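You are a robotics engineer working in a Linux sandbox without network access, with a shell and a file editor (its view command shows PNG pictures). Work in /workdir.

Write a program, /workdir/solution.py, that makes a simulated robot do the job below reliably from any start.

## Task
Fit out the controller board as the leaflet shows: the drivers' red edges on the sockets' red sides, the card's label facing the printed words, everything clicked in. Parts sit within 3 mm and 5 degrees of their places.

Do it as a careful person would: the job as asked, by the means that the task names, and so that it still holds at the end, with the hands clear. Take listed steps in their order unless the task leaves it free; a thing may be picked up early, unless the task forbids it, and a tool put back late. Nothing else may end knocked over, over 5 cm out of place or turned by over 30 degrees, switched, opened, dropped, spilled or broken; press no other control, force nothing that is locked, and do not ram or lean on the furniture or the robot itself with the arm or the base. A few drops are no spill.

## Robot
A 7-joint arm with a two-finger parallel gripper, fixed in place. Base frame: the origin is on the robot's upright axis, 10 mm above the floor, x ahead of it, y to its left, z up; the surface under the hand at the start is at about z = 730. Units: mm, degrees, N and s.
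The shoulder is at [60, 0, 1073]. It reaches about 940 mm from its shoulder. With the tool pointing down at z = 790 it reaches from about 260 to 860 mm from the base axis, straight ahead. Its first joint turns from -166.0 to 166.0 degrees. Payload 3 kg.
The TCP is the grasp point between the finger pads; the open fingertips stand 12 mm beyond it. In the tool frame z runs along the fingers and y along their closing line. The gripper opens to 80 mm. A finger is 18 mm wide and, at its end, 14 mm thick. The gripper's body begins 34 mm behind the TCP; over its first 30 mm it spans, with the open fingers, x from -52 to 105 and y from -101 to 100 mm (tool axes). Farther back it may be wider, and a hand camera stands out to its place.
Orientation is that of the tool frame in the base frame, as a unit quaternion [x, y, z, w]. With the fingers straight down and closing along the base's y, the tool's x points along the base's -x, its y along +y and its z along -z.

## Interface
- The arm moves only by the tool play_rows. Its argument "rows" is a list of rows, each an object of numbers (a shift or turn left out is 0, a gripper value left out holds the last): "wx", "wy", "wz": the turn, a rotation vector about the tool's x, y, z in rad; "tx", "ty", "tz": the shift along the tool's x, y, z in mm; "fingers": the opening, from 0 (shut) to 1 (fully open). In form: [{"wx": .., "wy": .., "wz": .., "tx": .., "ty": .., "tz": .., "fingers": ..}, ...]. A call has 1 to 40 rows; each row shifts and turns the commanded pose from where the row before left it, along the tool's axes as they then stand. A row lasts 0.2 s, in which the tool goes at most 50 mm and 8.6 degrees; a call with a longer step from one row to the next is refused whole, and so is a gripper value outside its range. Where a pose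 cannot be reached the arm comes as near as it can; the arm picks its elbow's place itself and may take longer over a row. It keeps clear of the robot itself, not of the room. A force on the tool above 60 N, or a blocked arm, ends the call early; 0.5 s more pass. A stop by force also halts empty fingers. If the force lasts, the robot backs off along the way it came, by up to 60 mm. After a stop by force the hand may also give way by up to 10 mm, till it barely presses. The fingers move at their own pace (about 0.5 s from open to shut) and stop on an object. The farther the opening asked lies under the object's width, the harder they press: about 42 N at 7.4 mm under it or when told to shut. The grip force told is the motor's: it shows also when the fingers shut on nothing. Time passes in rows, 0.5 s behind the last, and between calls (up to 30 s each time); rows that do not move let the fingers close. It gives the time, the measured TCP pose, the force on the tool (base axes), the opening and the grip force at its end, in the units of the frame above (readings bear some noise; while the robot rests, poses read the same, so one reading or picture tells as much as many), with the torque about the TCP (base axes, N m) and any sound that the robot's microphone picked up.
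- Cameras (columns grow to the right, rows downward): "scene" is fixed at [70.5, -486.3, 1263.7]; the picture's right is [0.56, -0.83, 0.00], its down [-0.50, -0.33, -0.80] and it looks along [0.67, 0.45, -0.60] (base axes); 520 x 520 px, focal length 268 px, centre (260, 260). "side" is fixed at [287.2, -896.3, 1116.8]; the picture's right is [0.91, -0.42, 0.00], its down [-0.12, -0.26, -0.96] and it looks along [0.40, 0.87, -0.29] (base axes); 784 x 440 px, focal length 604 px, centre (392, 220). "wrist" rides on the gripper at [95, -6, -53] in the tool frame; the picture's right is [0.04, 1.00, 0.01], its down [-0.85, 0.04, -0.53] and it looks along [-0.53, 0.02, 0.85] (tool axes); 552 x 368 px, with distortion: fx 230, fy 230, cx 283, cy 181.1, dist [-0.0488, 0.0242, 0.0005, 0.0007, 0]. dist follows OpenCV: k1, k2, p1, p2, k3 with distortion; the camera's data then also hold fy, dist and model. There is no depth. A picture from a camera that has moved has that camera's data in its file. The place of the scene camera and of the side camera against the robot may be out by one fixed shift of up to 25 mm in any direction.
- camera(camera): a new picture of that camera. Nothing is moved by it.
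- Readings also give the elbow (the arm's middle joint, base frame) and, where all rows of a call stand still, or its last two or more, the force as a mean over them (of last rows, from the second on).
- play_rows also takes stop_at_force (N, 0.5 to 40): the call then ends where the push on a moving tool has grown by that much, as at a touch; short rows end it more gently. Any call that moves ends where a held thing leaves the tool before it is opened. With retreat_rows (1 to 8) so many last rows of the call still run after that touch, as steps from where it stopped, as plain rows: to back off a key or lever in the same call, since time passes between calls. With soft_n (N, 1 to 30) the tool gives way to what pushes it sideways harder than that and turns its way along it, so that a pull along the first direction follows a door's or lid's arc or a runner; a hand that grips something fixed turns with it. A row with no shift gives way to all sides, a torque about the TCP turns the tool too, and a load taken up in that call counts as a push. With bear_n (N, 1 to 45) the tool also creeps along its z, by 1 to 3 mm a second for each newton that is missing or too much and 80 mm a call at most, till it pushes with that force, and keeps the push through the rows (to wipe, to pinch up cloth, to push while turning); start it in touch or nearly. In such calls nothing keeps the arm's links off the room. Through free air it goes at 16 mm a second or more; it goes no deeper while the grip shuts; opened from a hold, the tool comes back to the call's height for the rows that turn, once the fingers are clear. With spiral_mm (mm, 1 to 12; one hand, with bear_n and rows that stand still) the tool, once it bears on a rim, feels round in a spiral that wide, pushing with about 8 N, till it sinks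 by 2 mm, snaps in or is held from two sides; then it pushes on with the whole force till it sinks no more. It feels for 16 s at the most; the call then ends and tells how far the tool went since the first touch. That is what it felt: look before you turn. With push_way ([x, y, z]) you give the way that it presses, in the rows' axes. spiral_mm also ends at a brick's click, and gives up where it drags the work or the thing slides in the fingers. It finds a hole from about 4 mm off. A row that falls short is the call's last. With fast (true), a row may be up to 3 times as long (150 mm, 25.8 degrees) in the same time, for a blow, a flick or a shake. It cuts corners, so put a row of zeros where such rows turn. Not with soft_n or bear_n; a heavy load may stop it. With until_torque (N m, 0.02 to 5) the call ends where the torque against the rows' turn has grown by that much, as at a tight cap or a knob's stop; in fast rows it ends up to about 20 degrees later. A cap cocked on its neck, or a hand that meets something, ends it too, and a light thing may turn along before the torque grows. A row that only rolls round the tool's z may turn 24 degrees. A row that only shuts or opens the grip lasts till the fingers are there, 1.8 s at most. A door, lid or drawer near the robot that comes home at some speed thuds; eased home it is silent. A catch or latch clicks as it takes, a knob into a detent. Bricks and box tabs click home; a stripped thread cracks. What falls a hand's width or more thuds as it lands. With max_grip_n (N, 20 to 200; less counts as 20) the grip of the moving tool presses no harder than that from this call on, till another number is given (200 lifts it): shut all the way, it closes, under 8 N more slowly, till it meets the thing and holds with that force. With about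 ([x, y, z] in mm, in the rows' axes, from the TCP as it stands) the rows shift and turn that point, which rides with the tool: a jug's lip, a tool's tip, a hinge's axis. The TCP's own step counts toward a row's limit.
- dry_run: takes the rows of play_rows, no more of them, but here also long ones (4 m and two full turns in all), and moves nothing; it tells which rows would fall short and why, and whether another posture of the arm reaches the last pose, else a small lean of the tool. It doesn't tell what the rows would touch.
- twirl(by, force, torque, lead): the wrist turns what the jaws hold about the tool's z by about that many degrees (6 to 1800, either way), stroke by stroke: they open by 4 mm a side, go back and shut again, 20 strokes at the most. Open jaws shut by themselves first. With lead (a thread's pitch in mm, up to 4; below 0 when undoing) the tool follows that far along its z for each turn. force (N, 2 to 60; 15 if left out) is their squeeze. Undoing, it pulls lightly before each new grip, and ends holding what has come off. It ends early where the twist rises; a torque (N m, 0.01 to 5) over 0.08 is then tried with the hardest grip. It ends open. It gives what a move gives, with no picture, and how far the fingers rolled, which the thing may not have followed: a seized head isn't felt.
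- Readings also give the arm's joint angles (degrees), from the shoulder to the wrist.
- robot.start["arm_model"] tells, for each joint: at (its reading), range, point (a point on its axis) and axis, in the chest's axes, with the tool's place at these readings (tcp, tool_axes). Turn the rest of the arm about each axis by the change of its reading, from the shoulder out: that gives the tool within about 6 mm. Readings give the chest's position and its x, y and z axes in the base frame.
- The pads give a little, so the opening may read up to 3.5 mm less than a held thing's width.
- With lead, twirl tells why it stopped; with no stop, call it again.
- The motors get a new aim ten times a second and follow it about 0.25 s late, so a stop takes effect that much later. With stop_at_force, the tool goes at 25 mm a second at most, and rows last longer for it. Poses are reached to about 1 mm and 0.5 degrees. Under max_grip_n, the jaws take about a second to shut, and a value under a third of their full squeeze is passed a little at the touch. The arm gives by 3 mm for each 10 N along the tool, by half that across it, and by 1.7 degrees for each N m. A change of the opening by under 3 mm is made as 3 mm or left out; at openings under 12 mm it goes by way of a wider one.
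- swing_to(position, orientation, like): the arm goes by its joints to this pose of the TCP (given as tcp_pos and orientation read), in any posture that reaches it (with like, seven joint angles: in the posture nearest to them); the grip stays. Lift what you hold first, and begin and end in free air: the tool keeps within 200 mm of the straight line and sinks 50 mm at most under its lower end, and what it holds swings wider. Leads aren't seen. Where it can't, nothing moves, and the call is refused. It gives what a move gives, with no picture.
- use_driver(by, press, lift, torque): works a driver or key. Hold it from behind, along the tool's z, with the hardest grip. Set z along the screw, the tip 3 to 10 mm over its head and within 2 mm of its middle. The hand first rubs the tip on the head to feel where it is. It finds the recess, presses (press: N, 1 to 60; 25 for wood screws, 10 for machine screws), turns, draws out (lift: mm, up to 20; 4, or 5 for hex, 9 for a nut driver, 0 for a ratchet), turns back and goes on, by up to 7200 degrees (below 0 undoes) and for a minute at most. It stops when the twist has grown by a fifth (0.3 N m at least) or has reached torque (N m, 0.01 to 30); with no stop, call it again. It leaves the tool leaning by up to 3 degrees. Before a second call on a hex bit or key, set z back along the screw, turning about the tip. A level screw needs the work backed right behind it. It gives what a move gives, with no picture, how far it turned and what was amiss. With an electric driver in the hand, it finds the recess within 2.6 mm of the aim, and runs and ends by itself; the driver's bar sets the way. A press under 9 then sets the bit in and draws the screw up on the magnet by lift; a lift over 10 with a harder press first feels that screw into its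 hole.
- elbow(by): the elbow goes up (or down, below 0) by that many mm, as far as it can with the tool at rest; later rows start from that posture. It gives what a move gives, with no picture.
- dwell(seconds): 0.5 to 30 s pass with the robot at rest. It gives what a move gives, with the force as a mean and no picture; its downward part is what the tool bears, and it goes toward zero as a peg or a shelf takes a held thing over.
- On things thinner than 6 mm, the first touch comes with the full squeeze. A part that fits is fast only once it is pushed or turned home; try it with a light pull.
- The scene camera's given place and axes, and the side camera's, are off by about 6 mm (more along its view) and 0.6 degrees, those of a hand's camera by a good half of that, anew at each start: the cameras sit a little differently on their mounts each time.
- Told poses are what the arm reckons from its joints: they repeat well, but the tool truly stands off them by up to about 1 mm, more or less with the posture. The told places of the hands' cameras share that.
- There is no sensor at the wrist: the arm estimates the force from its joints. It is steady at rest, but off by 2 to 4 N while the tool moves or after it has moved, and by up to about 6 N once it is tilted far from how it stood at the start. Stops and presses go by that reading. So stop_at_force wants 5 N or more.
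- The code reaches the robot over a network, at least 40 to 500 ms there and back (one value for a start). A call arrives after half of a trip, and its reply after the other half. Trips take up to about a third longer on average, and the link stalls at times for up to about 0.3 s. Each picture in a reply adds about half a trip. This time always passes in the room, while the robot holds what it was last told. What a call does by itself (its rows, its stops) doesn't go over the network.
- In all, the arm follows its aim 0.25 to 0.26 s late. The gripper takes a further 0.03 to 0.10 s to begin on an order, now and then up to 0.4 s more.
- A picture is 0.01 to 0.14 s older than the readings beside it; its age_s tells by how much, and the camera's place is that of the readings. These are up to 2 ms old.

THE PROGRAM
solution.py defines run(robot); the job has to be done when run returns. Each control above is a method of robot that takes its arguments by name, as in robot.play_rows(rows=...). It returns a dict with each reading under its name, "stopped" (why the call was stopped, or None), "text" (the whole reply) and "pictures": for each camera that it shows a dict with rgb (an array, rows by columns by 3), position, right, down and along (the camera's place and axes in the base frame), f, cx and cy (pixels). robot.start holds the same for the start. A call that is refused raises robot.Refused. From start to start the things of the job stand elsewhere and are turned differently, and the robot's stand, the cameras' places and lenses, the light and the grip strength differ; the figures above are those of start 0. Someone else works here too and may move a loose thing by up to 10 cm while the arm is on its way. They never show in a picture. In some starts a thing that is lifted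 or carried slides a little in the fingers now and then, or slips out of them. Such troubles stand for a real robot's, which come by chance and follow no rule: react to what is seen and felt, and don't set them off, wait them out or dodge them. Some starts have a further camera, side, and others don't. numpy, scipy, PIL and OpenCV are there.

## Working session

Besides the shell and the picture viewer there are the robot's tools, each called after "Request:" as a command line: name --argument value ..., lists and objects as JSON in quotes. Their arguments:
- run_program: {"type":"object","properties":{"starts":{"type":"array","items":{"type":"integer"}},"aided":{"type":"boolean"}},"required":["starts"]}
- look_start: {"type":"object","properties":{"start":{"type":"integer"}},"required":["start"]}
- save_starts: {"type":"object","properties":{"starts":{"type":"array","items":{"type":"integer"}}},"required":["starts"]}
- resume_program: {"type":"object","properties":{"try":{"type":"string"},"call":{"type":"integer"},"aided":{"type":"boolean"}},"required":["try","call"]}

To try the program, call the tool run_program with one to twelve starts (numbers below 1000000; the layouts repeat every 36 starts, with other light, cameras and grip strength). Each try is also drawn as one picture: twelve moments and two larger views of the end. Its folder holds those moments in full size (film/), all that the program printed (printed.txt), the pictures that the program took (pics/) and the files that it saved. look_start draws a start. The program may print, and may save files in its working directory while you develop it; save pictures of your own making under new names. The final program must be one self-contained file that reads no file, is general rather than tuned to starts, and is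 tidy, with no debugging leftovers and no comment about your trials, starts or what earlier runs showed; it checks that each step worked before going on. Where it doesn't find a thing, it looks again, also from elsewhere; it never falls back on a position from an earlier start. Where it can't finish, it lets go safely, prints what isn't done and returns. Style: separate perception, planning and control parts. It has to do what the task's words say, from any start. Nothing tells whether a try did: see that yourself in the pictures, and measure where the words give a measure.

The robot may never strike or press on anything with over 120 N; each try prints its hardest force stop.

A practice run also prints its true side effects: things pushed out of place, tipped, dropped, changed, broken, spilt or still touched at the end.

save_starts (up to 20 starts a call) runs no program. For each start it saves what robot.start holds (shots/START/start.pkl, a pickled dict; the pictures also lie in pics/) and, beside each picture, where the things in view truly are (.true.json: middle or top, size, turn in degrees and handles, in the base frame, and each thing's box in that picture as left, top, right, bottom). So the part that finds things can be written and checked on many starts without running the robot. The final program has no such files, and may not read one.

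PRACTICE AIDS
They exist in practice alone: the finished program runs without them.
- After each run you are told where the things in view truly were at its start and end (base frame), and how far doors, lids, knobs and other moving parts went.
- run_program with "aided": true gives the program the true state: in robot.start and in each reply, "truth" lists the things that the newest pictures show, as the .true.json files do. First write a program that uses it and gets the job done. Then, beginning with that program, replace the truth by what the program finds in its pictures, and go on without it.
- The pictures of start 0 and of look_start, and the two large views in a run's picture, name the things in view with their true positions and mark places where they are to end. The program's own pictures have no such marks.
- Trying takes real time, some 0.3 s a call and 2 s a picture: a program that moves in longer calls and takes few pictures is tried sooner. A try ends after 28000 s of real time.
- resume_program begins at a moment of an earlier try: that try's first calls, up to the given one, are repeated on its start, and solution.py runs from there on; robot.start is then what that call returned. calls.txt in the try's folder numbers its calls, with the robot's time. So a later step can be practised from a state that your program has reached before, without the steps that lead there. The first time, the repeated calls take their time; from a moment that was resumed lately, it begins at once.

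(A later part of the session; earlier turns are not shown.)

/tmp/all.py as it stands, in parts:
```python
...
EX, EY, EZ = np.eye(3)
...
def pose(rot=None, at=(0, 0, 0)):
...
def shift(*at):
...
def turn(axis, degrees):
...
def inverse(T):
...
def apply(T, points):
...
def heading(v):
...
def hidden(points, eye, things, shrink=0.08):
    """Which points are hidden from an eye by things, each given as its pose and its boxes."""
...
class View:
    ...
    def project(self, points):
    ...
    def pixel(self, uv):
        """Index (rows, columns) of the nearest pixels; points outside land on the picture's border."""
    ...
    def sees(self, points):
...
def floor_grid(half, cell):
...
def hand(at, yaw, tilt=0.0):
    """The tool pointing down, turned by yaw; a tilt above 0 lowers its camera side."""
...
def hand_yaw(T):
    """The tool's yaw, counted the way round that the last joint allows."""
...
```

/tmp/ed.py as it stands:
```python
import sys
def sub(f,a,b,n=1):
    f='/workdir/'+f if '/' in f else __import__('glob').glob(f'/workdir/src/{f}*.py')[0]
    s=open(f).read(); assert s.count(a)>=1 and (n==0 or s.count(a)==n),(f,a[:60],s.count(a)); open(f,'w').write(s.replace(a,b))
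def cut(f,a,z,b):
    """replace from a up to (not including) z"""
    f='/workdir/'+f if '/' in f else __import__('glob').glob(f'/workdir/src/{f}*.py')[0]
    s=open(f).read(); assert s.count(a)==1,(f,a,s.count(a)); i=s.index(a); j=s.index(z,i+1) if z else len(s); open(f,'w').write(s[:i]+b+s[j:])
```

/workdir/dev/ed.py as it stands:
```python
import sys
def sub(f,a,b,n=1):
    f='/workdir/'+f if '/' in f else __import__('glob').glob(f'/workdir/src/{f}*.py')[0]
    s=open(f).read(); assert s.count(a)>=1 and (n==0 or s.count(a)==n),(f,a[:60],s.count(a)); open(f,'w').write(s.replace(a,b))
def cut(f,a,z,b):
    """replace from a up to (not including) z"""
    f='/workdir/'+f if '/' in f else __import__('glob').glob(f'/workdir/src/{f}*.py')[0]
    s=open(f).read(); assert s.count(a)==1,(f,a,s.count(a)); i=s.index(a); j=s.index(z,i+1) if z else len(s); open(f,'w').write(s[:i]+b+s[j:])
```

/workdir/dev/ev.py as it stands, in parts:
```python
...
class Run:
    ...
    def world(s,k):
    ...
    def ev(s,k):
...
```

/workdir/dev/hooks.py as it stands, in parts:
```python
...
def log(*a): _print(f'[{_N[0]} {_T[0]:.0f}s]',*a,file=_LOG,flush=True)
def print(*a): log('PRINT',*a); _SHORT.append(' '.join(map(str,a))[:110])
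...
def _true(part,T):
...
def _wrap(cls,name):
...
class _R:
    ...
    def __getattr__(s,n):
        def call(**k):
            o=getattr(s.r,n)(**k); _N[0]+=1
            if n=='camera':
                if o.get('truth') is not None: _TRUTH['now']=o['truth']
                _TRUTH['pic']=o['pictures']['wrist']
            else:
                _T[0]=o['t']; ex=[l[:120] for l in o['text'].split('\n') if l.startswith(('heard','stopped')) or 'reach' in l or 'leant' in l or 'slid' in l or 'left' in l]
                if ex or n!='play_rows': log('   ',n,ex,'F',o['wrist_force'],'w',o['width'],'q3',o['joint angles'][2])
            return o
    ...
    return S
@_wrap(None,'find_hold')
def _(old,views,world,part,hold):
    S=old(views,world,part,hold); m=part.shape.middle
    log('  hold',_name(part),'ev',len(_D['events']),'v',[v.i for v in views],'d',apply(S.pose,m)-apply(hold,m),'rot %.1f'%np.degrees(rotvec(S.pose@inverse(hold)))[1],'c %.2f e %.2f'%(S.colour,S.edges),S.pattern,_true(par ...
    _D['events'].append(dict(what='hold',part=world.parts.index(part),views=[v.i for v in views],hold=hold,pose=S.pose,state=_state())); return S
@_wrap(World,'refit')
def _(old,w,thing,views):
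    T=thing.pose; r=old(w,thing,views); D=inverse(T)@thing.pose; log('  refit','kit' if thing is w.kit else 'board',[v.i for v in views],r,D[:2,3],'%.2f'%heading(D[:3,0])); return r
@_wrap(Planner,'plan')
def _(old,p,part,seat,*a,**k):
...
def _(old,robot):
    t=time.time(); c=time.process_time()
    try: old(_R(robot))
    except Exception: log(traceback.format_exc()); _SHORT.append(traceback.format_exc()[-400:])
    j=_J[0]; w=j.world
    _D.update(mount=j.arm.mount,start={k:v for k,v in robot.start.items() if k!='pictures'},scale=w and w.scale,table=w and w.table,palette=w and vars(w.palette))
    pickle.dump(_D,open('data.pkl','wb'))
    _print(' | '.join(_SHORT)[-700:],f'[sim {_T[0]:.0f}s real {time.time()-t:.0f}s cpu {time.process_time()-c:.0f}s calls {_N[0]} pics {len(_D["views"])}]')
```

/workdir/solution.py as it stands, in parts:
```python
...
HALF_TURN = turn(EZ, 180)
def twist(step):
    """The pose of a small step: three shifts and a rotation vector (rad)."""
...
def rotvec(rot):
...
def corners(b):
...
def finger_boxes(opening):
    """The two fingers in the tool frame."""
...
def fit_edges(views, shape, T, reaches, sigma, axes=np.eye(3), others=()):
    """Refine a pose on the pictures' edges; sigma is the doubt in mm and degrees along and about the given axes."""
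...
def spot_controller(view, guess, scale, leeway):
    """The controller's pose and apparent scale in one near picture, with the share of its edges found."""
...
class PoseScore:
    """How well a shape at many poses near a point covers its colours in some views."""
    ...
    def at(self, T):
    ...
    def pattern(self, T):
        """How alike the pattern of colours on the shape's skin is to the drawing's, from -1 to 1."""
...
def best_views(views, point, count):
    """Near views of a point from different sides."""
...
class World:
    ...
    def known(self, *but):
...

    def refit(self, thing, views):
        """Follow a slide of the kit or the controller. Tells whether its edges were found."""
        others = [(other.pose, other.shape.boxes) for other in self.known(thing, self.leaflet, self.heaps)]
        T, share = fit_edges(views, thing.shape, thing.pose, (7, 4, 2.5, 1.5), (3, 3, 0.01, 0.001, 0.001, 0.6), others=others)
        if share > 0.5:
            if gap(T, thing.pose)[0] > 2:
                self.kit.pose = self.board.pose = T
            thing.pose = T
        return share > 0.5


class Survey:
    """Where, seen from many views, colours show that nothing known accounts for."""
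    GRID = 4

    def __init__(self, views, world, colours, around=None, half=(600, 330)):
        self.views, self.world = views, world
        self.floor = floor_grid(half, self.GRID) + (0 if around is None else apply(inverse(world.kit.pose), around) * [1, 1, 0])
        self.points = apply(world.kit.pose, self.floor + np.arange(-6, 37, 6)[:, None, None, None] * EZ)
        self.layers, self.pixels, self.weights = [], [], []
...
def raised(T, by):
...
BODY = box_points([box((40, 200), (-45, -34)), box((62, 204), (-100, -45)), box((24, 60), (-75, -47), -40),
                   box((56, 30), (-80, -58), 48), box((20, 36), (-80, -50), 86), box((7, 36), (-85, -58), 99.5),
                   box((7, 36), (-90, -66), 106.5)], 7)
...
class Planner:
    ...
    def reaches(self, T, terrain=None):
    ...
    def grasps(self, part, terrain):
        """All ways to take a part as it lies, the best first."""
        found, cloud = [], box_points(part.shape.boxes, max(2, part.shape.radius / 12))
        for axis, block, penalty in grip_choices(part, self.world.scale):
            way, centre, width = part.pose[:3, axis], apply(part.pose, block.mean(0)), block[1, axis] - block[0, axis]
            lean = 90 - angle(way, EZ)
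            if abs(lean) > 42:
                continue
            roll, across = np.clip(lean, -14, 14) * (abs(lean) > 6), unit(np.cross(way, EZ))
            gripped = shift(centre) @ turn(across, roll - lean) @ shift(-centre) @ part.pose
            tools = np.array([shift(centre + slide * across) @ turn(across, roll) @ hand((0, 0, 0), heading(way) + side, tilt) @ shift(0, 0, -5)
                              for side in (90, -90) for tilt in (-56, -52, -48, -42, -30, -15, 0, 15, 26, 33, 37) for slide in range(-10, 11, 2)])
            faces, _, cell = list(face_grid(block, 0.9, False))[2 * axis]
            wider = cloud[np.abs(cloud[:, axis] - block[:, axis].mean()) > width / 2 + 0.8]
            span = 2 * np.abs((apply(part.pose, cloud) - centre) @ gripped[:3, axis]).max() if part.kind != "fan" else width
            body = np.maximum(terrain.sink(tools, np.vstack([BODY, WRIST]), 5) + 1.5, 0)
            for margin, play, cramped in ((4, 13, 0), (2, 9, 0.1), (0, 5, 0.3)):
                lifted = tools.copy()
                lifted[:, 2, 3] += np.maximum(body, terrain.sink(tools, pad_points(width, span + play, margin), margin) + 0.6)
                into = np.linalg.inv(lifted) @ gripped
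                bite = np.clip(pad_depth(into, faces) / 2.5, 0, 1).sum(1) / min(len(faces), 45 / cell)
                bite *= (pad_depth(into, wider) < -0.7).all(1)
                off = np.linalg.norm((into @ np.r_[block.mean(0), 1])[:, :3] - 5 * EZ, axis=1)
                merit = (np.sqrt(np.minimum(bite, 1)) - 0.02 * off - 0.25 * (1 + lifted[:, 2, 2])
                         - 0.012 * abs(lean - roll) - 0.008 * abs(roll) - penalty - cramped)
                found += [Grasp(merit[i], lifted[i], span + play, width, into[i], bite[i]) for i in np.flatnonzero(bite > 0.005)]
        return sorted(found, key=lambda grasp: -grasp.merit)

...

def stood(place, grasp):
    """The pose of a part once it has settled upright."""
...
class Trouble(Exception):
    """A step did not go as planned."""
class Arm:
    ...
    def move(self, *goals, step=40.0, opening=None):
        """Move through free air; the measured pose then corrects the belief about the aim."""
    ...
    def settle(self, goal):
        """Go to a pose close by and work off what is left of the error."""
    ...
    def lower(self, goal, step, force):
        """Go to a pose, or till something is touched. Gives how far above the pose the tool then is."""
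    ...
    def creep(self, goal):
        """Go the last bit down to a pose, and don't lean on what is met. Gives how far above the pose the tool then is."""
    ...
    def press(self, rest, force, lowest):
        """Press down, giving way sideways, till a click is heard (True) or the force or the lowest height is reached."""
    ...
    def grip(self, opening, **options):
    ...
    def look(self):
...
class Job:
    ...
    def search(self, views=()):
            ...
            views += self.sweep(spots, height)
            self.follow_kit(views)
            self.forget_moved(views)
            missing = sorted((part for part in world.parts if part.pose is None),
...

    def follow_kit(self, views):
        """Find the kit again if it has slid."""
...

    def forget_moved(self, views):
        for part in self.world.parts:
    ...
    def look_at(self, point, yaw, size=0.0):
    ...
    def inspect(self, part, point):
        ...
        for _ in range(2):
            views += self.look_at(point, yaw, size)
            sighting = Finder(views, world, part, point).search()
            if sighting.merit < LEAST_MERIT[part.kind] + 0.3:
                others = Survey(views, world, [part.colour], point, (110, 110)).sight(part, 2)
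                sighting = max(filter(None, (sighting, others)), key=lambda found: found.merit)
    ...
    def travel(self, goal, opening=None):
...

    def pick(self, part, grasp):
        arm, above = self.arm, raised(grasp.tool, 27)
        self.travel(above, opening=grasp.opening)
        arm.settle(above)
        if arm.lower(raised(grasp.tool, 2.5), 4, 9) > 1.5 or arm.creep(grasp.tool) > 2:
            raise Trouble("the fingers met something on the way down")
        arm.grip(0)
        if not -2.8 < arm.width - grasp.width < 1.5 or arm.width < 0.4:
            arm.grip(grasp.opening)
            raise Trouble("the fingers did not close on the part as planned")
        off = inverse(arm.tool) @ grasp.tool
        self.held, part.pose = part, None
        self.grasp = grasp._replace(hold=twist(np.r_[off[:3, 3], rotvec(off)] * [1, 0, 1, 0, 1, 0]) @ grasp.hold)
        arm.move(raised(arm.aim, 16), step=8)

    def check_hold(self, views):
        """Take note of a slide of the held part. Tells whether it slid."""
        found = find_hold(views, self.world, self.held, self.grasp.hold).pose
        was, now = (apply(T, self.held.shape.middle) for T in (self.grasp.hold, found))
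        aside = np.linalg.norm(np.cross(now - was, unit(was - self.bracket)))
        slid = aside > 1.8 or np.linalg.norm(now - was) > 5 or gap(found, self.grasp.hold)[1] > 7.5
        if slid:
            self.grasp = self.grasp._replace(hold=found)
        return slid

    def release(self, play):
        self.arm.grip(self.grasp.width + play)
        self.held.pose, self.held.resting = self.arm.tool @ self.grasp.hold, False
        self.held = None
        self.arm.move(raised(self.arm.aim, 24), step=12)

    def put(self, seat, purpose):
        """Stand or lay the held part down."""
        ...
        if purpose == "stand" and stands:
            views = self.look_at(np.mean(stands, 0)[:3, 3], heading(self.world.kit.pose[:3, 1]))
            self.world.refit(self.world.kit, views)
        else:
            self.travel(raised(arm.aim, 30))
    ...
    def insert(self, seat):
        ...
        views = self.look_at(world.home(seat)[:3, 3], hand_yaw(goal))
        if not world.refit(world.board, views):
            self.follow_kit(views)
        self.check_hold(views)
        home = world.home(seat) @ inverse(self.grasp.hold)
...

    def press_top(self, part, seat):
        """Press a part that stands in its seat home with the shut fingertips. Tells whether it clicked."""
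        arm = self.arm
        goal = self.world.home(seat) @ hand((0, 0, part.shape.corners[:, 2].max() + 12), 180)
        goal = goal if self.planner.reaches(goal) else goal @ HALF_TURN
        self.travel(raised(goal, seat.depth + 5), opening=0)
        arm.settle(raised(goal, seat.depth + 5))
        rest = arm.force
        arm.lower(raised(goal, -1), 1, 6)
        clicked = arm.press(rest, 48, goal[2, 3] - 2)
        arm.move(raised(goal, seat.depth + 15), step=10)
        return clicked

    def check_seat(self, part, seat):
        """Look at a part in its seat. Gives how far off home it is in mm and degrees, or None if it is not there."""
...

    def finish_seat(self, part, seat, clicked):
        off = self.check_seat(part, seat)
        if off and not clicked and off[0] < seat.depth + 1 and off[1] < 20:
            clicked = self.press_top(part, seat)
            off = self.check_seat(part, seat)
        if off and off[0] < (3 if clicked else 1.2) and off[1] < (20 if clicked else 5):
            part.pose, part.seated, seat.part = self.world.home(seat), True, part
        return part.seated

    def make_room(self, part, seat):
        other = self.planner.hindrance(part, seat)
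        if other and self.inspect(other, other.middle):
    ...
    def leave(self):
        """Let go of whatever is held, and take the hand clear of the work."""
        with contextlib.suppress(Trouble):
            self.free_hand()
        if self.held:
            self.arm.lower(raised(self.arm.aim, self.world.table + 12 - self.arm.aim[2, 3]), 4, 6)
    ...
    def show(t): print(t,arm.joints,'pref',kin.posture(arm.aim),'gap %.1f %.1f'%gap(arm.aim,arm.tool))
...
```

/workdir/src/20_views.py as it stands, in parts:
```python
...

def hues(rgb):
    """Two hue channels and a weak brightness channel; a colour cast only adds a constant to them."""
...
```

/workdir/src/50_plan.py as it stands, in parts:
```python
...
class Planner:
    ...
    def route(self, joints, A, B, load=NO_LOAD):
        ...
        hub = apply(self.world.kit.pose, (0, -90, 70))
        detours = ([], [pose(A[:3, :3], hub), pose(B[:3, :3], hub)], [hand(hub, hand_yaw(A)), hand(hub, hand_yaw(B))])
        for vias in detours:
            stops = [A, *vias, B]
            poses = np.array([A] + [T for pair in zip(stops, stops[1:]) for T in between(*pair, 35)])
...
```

```bash
cd /workdir/dev && python - <<'EOF'
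from ed import *
sub('50','''        detours = ([], [pose(A[:3, :3], hub), pose(B[:3, :3], hub)], [hand(hub, hand_yaw(A)), hand(hub, hand_yaw(B))])
        for vias in detours:
''','''        drawn_in = [pose((turn(EZ, heading(hub) - heading(T[:3, 3])) @ T)[:3, :3], hub) for T in (A, B)]
        for vias in ([], drawn_in, [hand(hub, hand_yaw(T)) for T in drawn_in]):
''')
sub('20','''def hues(rgb):''','''def edge_maps(view):
    """For eight directions, how clearly each pixel lies on an edge that runs across that direction."""
    level = np.log(view.rgb + 25)
    du, dv = (cv2.Sobel(level, cv2.CV_32F, *order, scale=1 / 8) for order in ((1, 0), (0, 1)))
    steep = np.sqrt((du * du + dv * dv).sum(-1))
    maps = []
    for a in np.arange(8) * np.pi / 8:
        across = ((du * np.float32(np.cos(a)) + dv * np.float32(np.sin(a))) ** 2).sum(-1) / (steep ** 2 + 1e-6)
        strength = across ** 3 * steep / (steep + 0.08)
        maps.append(strength - cv2.GaussianBlur(strength, (0, 0), 3))
    return np.array(maps) * view.clear


def find_slide(views, things, point, leeway, others=()):
    """The level move that best lays the things' edges round a point onto the pictures' edges, or None."""
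    points = np.vstack([apply(thing.pose, thing.shape.edge_points) for thing in things])
    ways = np.vstack([thing.shape.edge_ways @ thing.pose[:3, :3].T for thing in things])
    weights = np.exp(-0.5 * ((points - point) ** 2).sum(1) / 90 ** 2)
    solids = [(thing.pose, thing.shape.boxes) for thing in things] + list(others)
    shifts, yaws = floor_grid((leeway, leeway), 0.6).reshape(-1, 3), np.arange(-leeway, leeway + 1) * 0.3
    score, total = np.zeros((len(yaws), len(shifts))), 0
    for view in views:
        seen = np.flatnonzero(view.sees(points) & (weights > 0.15))
        seen = seen[~hidden(points[seen], view.eye, solids)]
        seen = seen[::len(seen) // 500 + 1]
        maps, uv = edge_maps(view), view.project(points[seen])
        along = view.project(points[seen] + 0.1 * ways[seen]) - uv
        across = np.rint(np.arctan2(along[:, 0], -along[:, 1]) * 8 / np.pi).astype(int) % 8
        moves = np.einsum("sk,kpc->spc", shifts[:, :2], [view.project(points[seen] + way) - uv for way in (EX, EY)])
        for k, yaw in enumerate(yaws):
            turned = view.project(point + apply(turn(EZ, yaw), points[seen] - point))
            score[k] += maps[(across, *view.pixel(turned + moves))] @ weights[seen]
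        total += weights[seen].sum()
    if total < 60:
        return None
    score = score / total - 0.001 * np.linalg.norm(shifts, axis=1) - 0.004 * np.abs(yaws)[:, None]
    k, i = np.unravel_index(score.argmax(), score.shape)
    find_slide.last = score.max(), total
    return shift(point + shifts[i]) @ turn(EZ, yaws[k]) @ shift(-point)


def hues(rgb):''')
EOF
cat > t_slide.py <<'EOF'
from ev import *
rng=np.random.default_rng(1)
for n in sys.argv[1:]:
    r=Run(f'023_start{n}'); w0=r.world(0); K0=w0.kit.pose.copy()
    def tk(v):
        t=[x for x in v.truth if x['name']=='controller kit board']
        return shift(t[0]['centre'])@turn(EZ,t[0]['yaw']) if t else None
    T0=tk(r.view(0)); last=None; cnt=0
    for k,e in enumerate(r.events):
        if e['what'] not in('search','refine','hold') or len(e['views'])!=2 or e['views']==last or e['views'][0]<13 or e['views'][0]>260: continue
        last=e['views']; e,w,part,vs=r.ev(k)
        pt=e['point'] if 'point' in e else np.mean([apply(v.tool,(62,0,55)) for v in vs],0)
        loc=apply(inverse(K0),pt)
        if loc[1]<-140 or tk(vs[0]) is None: continue
        cnt+=1
        if cnt%3: continue
        true=shift(tk(vs[0])[:3,3]-T0[:3,3])@K0
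        G=shift(*rng.uniform(-6,6,2),0)@true@turn(EZ,rng.uniform(-.7,.7)); w.kit.pose=w.board.pose=G
        t=time.time(); D=find_slide(vs,[w.kit,w.board],pt,10,[(o.pose,o.shape.boxes) for o in w.parts if o.pose is not None])
        if D is None: print(n,k,loc.round(),None); continue
        print(n,k,loc.round(),'err',(apply(D@G,loc)-apply(true,loc))[:2].round(1),'%.1f'%heading((inverse(true)@D@G)[:3,0]),'sc %.3f n %d'%find_slide.last,'%.1fs'%(time.time()-t))
EOF
(./py t_slide.py 3 1 > /tmp/a.txt &  ./py t_slide.py 5 8 > /tmp/b.txt; wait); cat /tmp/a.txt /tmp/b.txt
```

```text
3 46 [-45.  23.  22.] err [1.7 0.4] 0.1 sc 0.149 n 620 0.6s
3 56 [-22.  23.  22.] err [1.2 0.7] -0.1 sc 0.161 n 686 0.6s
3 66 [ 0. 24. 22.] err [2.1 0.1] 0.1 sc 0.168 n 655 0.6s
3 80 [23. 25. 19.] err [1.5 0. ] 0.4 sc 0.135 n 636 0.5s
3 90 [47. 26. 19.] err [0.1 0.3] 0.0 sc 0.117 n 599 0.5s
3 97 [164. -38.  10.] err [-0.4 -1.3] -0.1 sc 0.131 n 484 0.5s
3 109 [165. -36.  11.] err [-0.8 -1.2] -0.2 sc 0.110 n 482 0.5s
3 122 [164. -35.  11.] err [-0.1 -1. ] -0.2 sc 0.108 n 473 0.5s
3 135 [164. -36.  11.] err [-0.3 -1.5] 0.1 sc 0.116 n 468 0.5s
3 147 [165. -35.  10.] err [-0.2 -1.9] 0.1 sc 0.128 n 484 0.5s
3 157 [-81. -87.  -3.] err [-0.   1.7] 0.2 sc 0.210 n 547 0.5s
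3 171 [165. -34.  11.] err [-0.4 -1.3] -0.0 sc 0.136 n 473 0.4s
3 184 [165. -34.  11.] err [-0.9 -0.8] -0.1 sc 0.118 n 475 0.4s
3 196 [166. -35.  10.] err [-0.8 -1.5] -0.1 sc 0.113 n 455 0.4s
3 209 [166. -35.  10.] err [-0.6 -1.3] -0.1 sc 0.125 n 477 0.5s
3 221 [165. -36.  11.] err [-0.7 -1.2] -0.2 sc 0.109 n 470 0.4s
1 21 [-307.  -27.   -2.] err [-0.8  1.4] -0.0 sc 0.173 n 205 0.2s
1 31 [-327.    1.    1.] err [-0.2  1.2] 0.1 sc 0.197 n 108 0.2s
1 41 [-123.  142.   -2.] err [0.6 0.5] 0.2 sc 0.246 n 340 0.3s
1 51 [127.  71.   7.] err [ 0.  -0.3] -0.0 sc 0.178 n 361 0.4s
1 61 [168. -12.   2.] err [-0.4  0. ] -0.4 sc 0.212 n 496 0.5s
1 69 [-65. -25.  18.] err [1.2 0.6] -0.0 sc 0.259 n 554 0.4s
1 73 [  1. -25.  19.] err [0.2 0.3] -0.2 sc 0.241 n 653 0.5s
1 80 [ 31. -25.  18.] err [0.2 0. ] -0.0 sc 0.204 n 514 0.4s
1 90 [ 65. -25.  18.] err [ 0.1 -0.4] -0.2 sc 0.208 n 511 0.4s
1 94 [ 2. 25. 42.] err [ 0.3 -0. ] -0.0 sc 0.137 n 515 0.4s
5 23 [-44.  22.  22.] err [ 0.5 -0.2] 0.1 sc 0.260 n 551 0.6s
5 33 [-22.  22.  22.] err [0.  0.1] -0.1 sc 0.223 n 601 0.6s
5 43 [ 0. 22. 22.] err [ 0.3 -0.5] 0.1 sc 0.220 n 614 0.5s
5 47 [23. 22. 22.] err [ 0.4 -0.5] 0.1 sc 0.220 n 577 0.5s
5 57 [45. 22. 22.] err [-0.5 -0.8] -0.3 sc 0.203 n 537 0.5s
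5 66 [165. -39.  11.] err [-0.3 -0.7] 0.2 sc 0.202 n 547 0.6s
5 72 [-62. -26.  17.] err [-0.4 -0.6] 0.1 sc 0.269 n 617 0.5s
5 79 [164. -38.  10.] err [-0.7 -0.7] 0.1 sc 0.217 n 529 0.5s
5 85 [-33. -26.  18.] err [ 0.1 -0.3] 0.1 sc 0.228 n 518 0.4s
5 89 [  0. -26.  18.] err [-0.3 -0.1] 0.1 sc 0.235 n 559 0.4s
5 102 [ 29. -26.  17.] err [-0.3  0.1] -0.1 sc 0.208 n 586 0.5s
5 112 [ 61. -26.  17.] err [ 0.3 -0.1] 0.3 sc 0.212 n 534 0.4s
5 116 [ 1. 22. 40.] err [0.5 0.3] 0.2 sc 0.153 n 563 0.5s
8 14 [-46.  23.  22.] err [-0.2 -0.4] 0.2 sc 0.239 n 590 0.5s
8 24 [-22.  23.  22.] err [-0.3 -0.9] 0.2 sc 0.222 n 549 0.5s
8 34 [ 1. 23. 22.] err [-0.5  0.3] 0.1 sc 0.225 n 614 0.5s
8 40 [-150.  -14.    7.] err [-0.7  0.8] 0.3 sc 0.235 n 350 0.4s
8 51 [25. 24. 22.] err [ 0.  -0.6] 0.1 sc 0.209 n 572 0.5s
8 64 [48. 24. 22.] err [-0.3 -1.2] -0.1 sc 0.197 n 530 0.5s
8 71 [145. -37.  11.] err [ 0.  -0.2] -0.0 sc 0.186 n 455 0.4s
8 75 [238. -22.   2.] err [-0.1 -0.1] -0.1 sc 0.176 n 355 0.4s
8 83 [-32. -24.  20.] err [-0.2 -0. ] 0.3 sc 0.233 n 641 0.5s
8 87 [  2. -25.  18.] err [0.2 0.3] 0.1 sc 0.223 n 735 0.6s
8 97 [ 35. -25.  17.] err [-0.4 -0.6] -0.0 sc 0.188 n 535 0.5s
8 104 [ 67. -25.  17.] err [-0.5 -1. ] 0.1 sc 0.191 n 542 0.5s
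8 108 [ 4. 26. 41.] err [0.3 1.2] 0.3 sc 0.135 n 496 0.4s
```

```bash
cd /workdir/dev && cat > e2.py <<'EOF'
from ed import *
sub('20','''    if total < 60:
        return None
    score = score / total - 0.001 * np.linalg.norm(shifts, axis=1) - 0.004 * np.abs(yaws)[:, None]
    k, i = np.unravel_index(score.argmax(), score.shape)
    find_slide.last = score.max(), total
    return shift(point + shifts[i]) @ turn(EZ, yaws[k]) @ shift(-point)
''','''    score = score / (total + 100) - 0.0007 * np.linalg.norm(shifts, axis=1) - 0.003 * np.abs(yaws)[:, None]
    k, i = np.unravel_index(score.argmax(), score.shape)
    return shift(point + shifts[i]) @ turn(EZ, yaws[k]) @ shift(-point), score[k, i]
''')
sub('20',"onto the pictures' edges, or None.","onto the pictures' edges, and how well it does.")
cut('35','    def refit(self, thing, views):','class Survey:','''    def beyond(self, thing, point):
        """How far a point lies outside the ground plan of the kit or the controller; below 0 it lies inside."""
        local, (low, high) = apply(inverse(thing.pose), point), thing.shape.boxes[0]
        return np.maximum(low - local, local - high)[:2].max()

    def move_kit(self, slide):
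        for part in self.parts:
            if part.pose is not None and self.beyond(self.kit, part.middle) < 0:
                part.pose = slide @ part.pose
        self.kit.pose = self.board.pose = slide @ self.kit.pose

    def follow(self, views, point):
        """Follow a slide of the kit, with all that lies on it, by its edges round a point. Tells whether they show."""
        parts = [(part.pose, part.shape.boxes) for part in self.parts if part.pose is not None]
        near, far = (self.board, self.kit) if self.beyond(self.board, point) < 10 else (self.kit, self.board)
        for leeway in (8, 24):
            slide, score = find_slide(views, (near, far), point, leeway, parts)
            T, share = fit_edges(views, near.shape, slide @ near.pose, (2.5, 1.5), (1, 1, 0.01, 0.001, 0.001, 0.3),
                                 others=[(slide @ far.pose, far.shape.boxes), *parts])
            self.last = score, share
            if score > 0.06 and share > 0.35:
                self.move_kit(T @ inverse(near.pose))
                return True
        return False


''')
cut('70','    def follow_kit(self, views):','    def forget_moved','''    def follow_kit(self, views, point):
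        """Find the kit again from views of the controller, also if it has been moved far."""
        world = self.world
        if not views or world.follow(views, point):
            return
        share, T, _ = spot_controller(views[0], world.board.pose, world.scale, 130)
        if share > 0.5:
            world.move_kit(shift(*T[:2, 3], world.kit.pose[2, 3]) @ turn(EZ, heading(T[:3, 0])) @ inverse(world.kit.pose))
        if not world.follow(views, point):
            raise Trouble("the controller board is not where it was")

''')
sub('70','''            self.follow_kit(views)
            self.forget_moved(views)''','''            with contextlib.suppress(Trouble):
                self.follow_kit(best_views(views, world.board.middle, 2), world.board.middle)
            self.forget_moved(views)''')
sub('70','''            views += self.look_at(point, yaw, size)
''','''            views += self.look_at(point, yaw, size)
            if world.beyond(world.kit, point) < 45:
                world.follow(views, point)
''')
sub('70','''            views = self.look_at(np.mean(stands, 0)[:3, 3], heading(self.world.kit.pose[:3, 1]))
            self.world.refit(self.world.kit, views)
''','''            point = np.mean(stands, 0)[:3, 3]
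            views = self.look_at(point, heading(self.world.kit.pose[:3, 1]))
            self.world.follow(views, point)
''')
sub('70','''        if not world.refit(world.board, views):
            self.follow_kit(views)
''','''        self.follow_kit(views, world.home(seat)[:3, 3])
''')
sub('70','        world.refit(world.board, views)\n','        world.follow(views, middle)\n')
cut('70','    def pick(self, part, grasp):','    def check_hold','''    def pick(self, part, grasp):
        arm, world, above, middle = self.arm, self.world, raised(grasp.tool, 27), part.middle
        self.travel(above, opening=grasp.opening)
        arm.settle(above)
        bottom = raised(grasp.tool, -3.5 * from_floor(part, grasp))
        if arm.lower(raised(grasp.tool, 2.5), 4, 9) < 1.5:
            arm.creep(bottom)
        if arm.tool[2, 3] > grasp.tool[2, 3] + 2:
            raise Trouble("the fingers met something on the way down")
        arm.grip(0)
        if not -2.8 < arm.width - grasp.width < 1.5 or arm.width < 0.4:
            arm.grip(grasp.opening)
            raise Trouble("the fingers did not close on the part as planned")
        off = inverse(arm.tool) @ grasp.tool
        self.held, part.pose = part, None
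        self.grasp = grasp._replace(hold=twist(np.r_[off[:3, 3], rotvec(off)] * [1, 0, 1, 0, 1, 0]) @ grasp.hold)
        if world.beyond(world.board, middle) < 12:
            self.lift_off_board(middle)
        arm.move(raised(grasp.tool, 16), step=8)

    def lift_off_board(self, point):
        """Lift the held part a little, and put it back if the controller comes up with it."""
        arm, scores, start = self.arm, [], self.arm.aim
        for height in (0, 9):
            arm.move(raised(start, height), step=2)
            scores.append(find_slide([arm.look()], [self.world.board], point, 2)[1])
        if scores[1] < 0.5 * scores[0]:
            arm.lower(start, 2, 12)
            self.release(9)
            raise Trouble("the part sticks to the controller")

''')
sub('50','def stood(place, grasp):','''def from_floor(part, grasp):
    """Whether a part is so flat that the fingertips had better touch the floor beside it."""
    heights = apply(part.pose, part.shape.corners)[:, 2]
    tips, body = (apply(grasp.tool, points)[..., 2].min() for points in (corners(finger_boxes(grasp.opening)), BODY))
    return np.ptp(heights) < 7 and tips < heights.min() + 1.2 and body > tips + 3


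def stood(place, grasp):''')
cut('70','    def press_top(self, part, seat):','    def check_seat','''    def press_top(self, part, seat):
        """Press a part that stands in its seat with the shut fingertips. Tells whether it then is home."""
        arm = self.arm
        goal = self.world.home(seat) @ hand((0, 0, part.shape.corners[:, 2].max() + 12), 180)
        goal = goal if self.planner.reaches(goal) else goal @ HALF_TURN
        self.travel(raised(goal, seat.depth + 5), opening=0)
        arm.settle(raised(goal, seat.depth + 5))
        rest = arm.force
        arm.lower(raised(goal, -1), 1, 6)
        home = arm.press(rest, 48, goal[2, 3] - 3) or abs(arm.tool[2, 3] - goal[2, 3]) < 1.5
        arm.move(raised(goal, seat.depth + 15), step=10)
        return home

''')
cut('70','    def finish_seat(self','    def make_room','''    def finish_seat(self, part, seat, clicked):
        """Make sure by sight, and in doubt by a press, that a part is home."""
        off = self.check_seat(part, seat)
        home = clicked and off and off[0] < 2
        if not home and (clicked or off and off[0] < seat.depth + 1 and off[1] < 20):
            home = self.press_top(part, seat)
        if home:
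            part.pose, part.seated, seat.part = self.world.home(seat), True, part
        return part.seated

''')
cut('dev/hooks.py',"@_wrap(World,'refit')","@_wrap(Planner,'plan')",'''@_wrap(World,'follow')
def _(old,w,views,point):
    T=w.kit.pose; r=old(w,views,point); D=w.kit.pose@inverse(T); log('  follow',[v.i for v in views],r,(apply(D,point)-point)[:2],'%.2f'%heading(D[:3,0]),'sc %.2f sh %.2f'%w.last); return r
@_wrap(None,'find_slide')
def _(old,views,things,point,leeway,*a):
    r=old(views,things,point,leeway,*a)
    if leeway<4: log('   board score %.3f'%r[1])
    return r
class _Abort(BaseException): pass
''')
sub('dev/hooks.py',"'q3',o['joint angles'][2])","'q',np.int32(o['joint angles']))\n            if _N[0]>1500 or sum('again' in x for x in _SHORT)>9: raise _Abort()")
sub('dev/hooks.py',"    except Exception:","    except _Abort: _SHORT.append('ABORT')\n    except Exception:")
sub('dev/hooks.py',"_print(' | '.join(_SHORT)[-700:]","_print(' | '.join(_SHORT).replace('; trying again.','').replace('the ','')[-500:]")
sub('dev/hooks.py',"S.pattern,_true(part,views[-1].tool@hold))","S.pattern,_true(part,views[-1].tool@hold),_flip(views,world,part,S.pose))")
sub('dev/hooks.py',"@_wrap(None,'find_hold')",'''def _flip(views,world,part,hold):
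    if len(part.ways)>1: return ''
    v=views[-1]; T=v.tool@hold; s=PoseScore([v],world,world.known(part),part.shape,apply(T,part.shape.middle)); a=s.at(T)[1]
    return 'flip %.2f %.2f'%((s.at(T)[0]-s.at(T@HALF_TURN)[0])/a,s.pattern(T)-s.pattern(T@HALF_TURN))
@_wrap(None,'find_hold')''')
sub('50','for tilt in (-56, -52, -48, -42, -30, -15, 0, 15, 26, 33, 37)','for tilt in (-56, -52, -48, -42, -33, -24, -16, -8, 0, 8, 16, 26, 33, 37)')
EOF
python e2.py && cd .. && cat src/*.py dev/hooks.py > solution.py && python -m pyflakes solution.py 2>&1 | head; python -c "
import ast;ast.parse(open('/workdir/solution.py').read())"
```

```text
python3.13: No module named pyflakes
```

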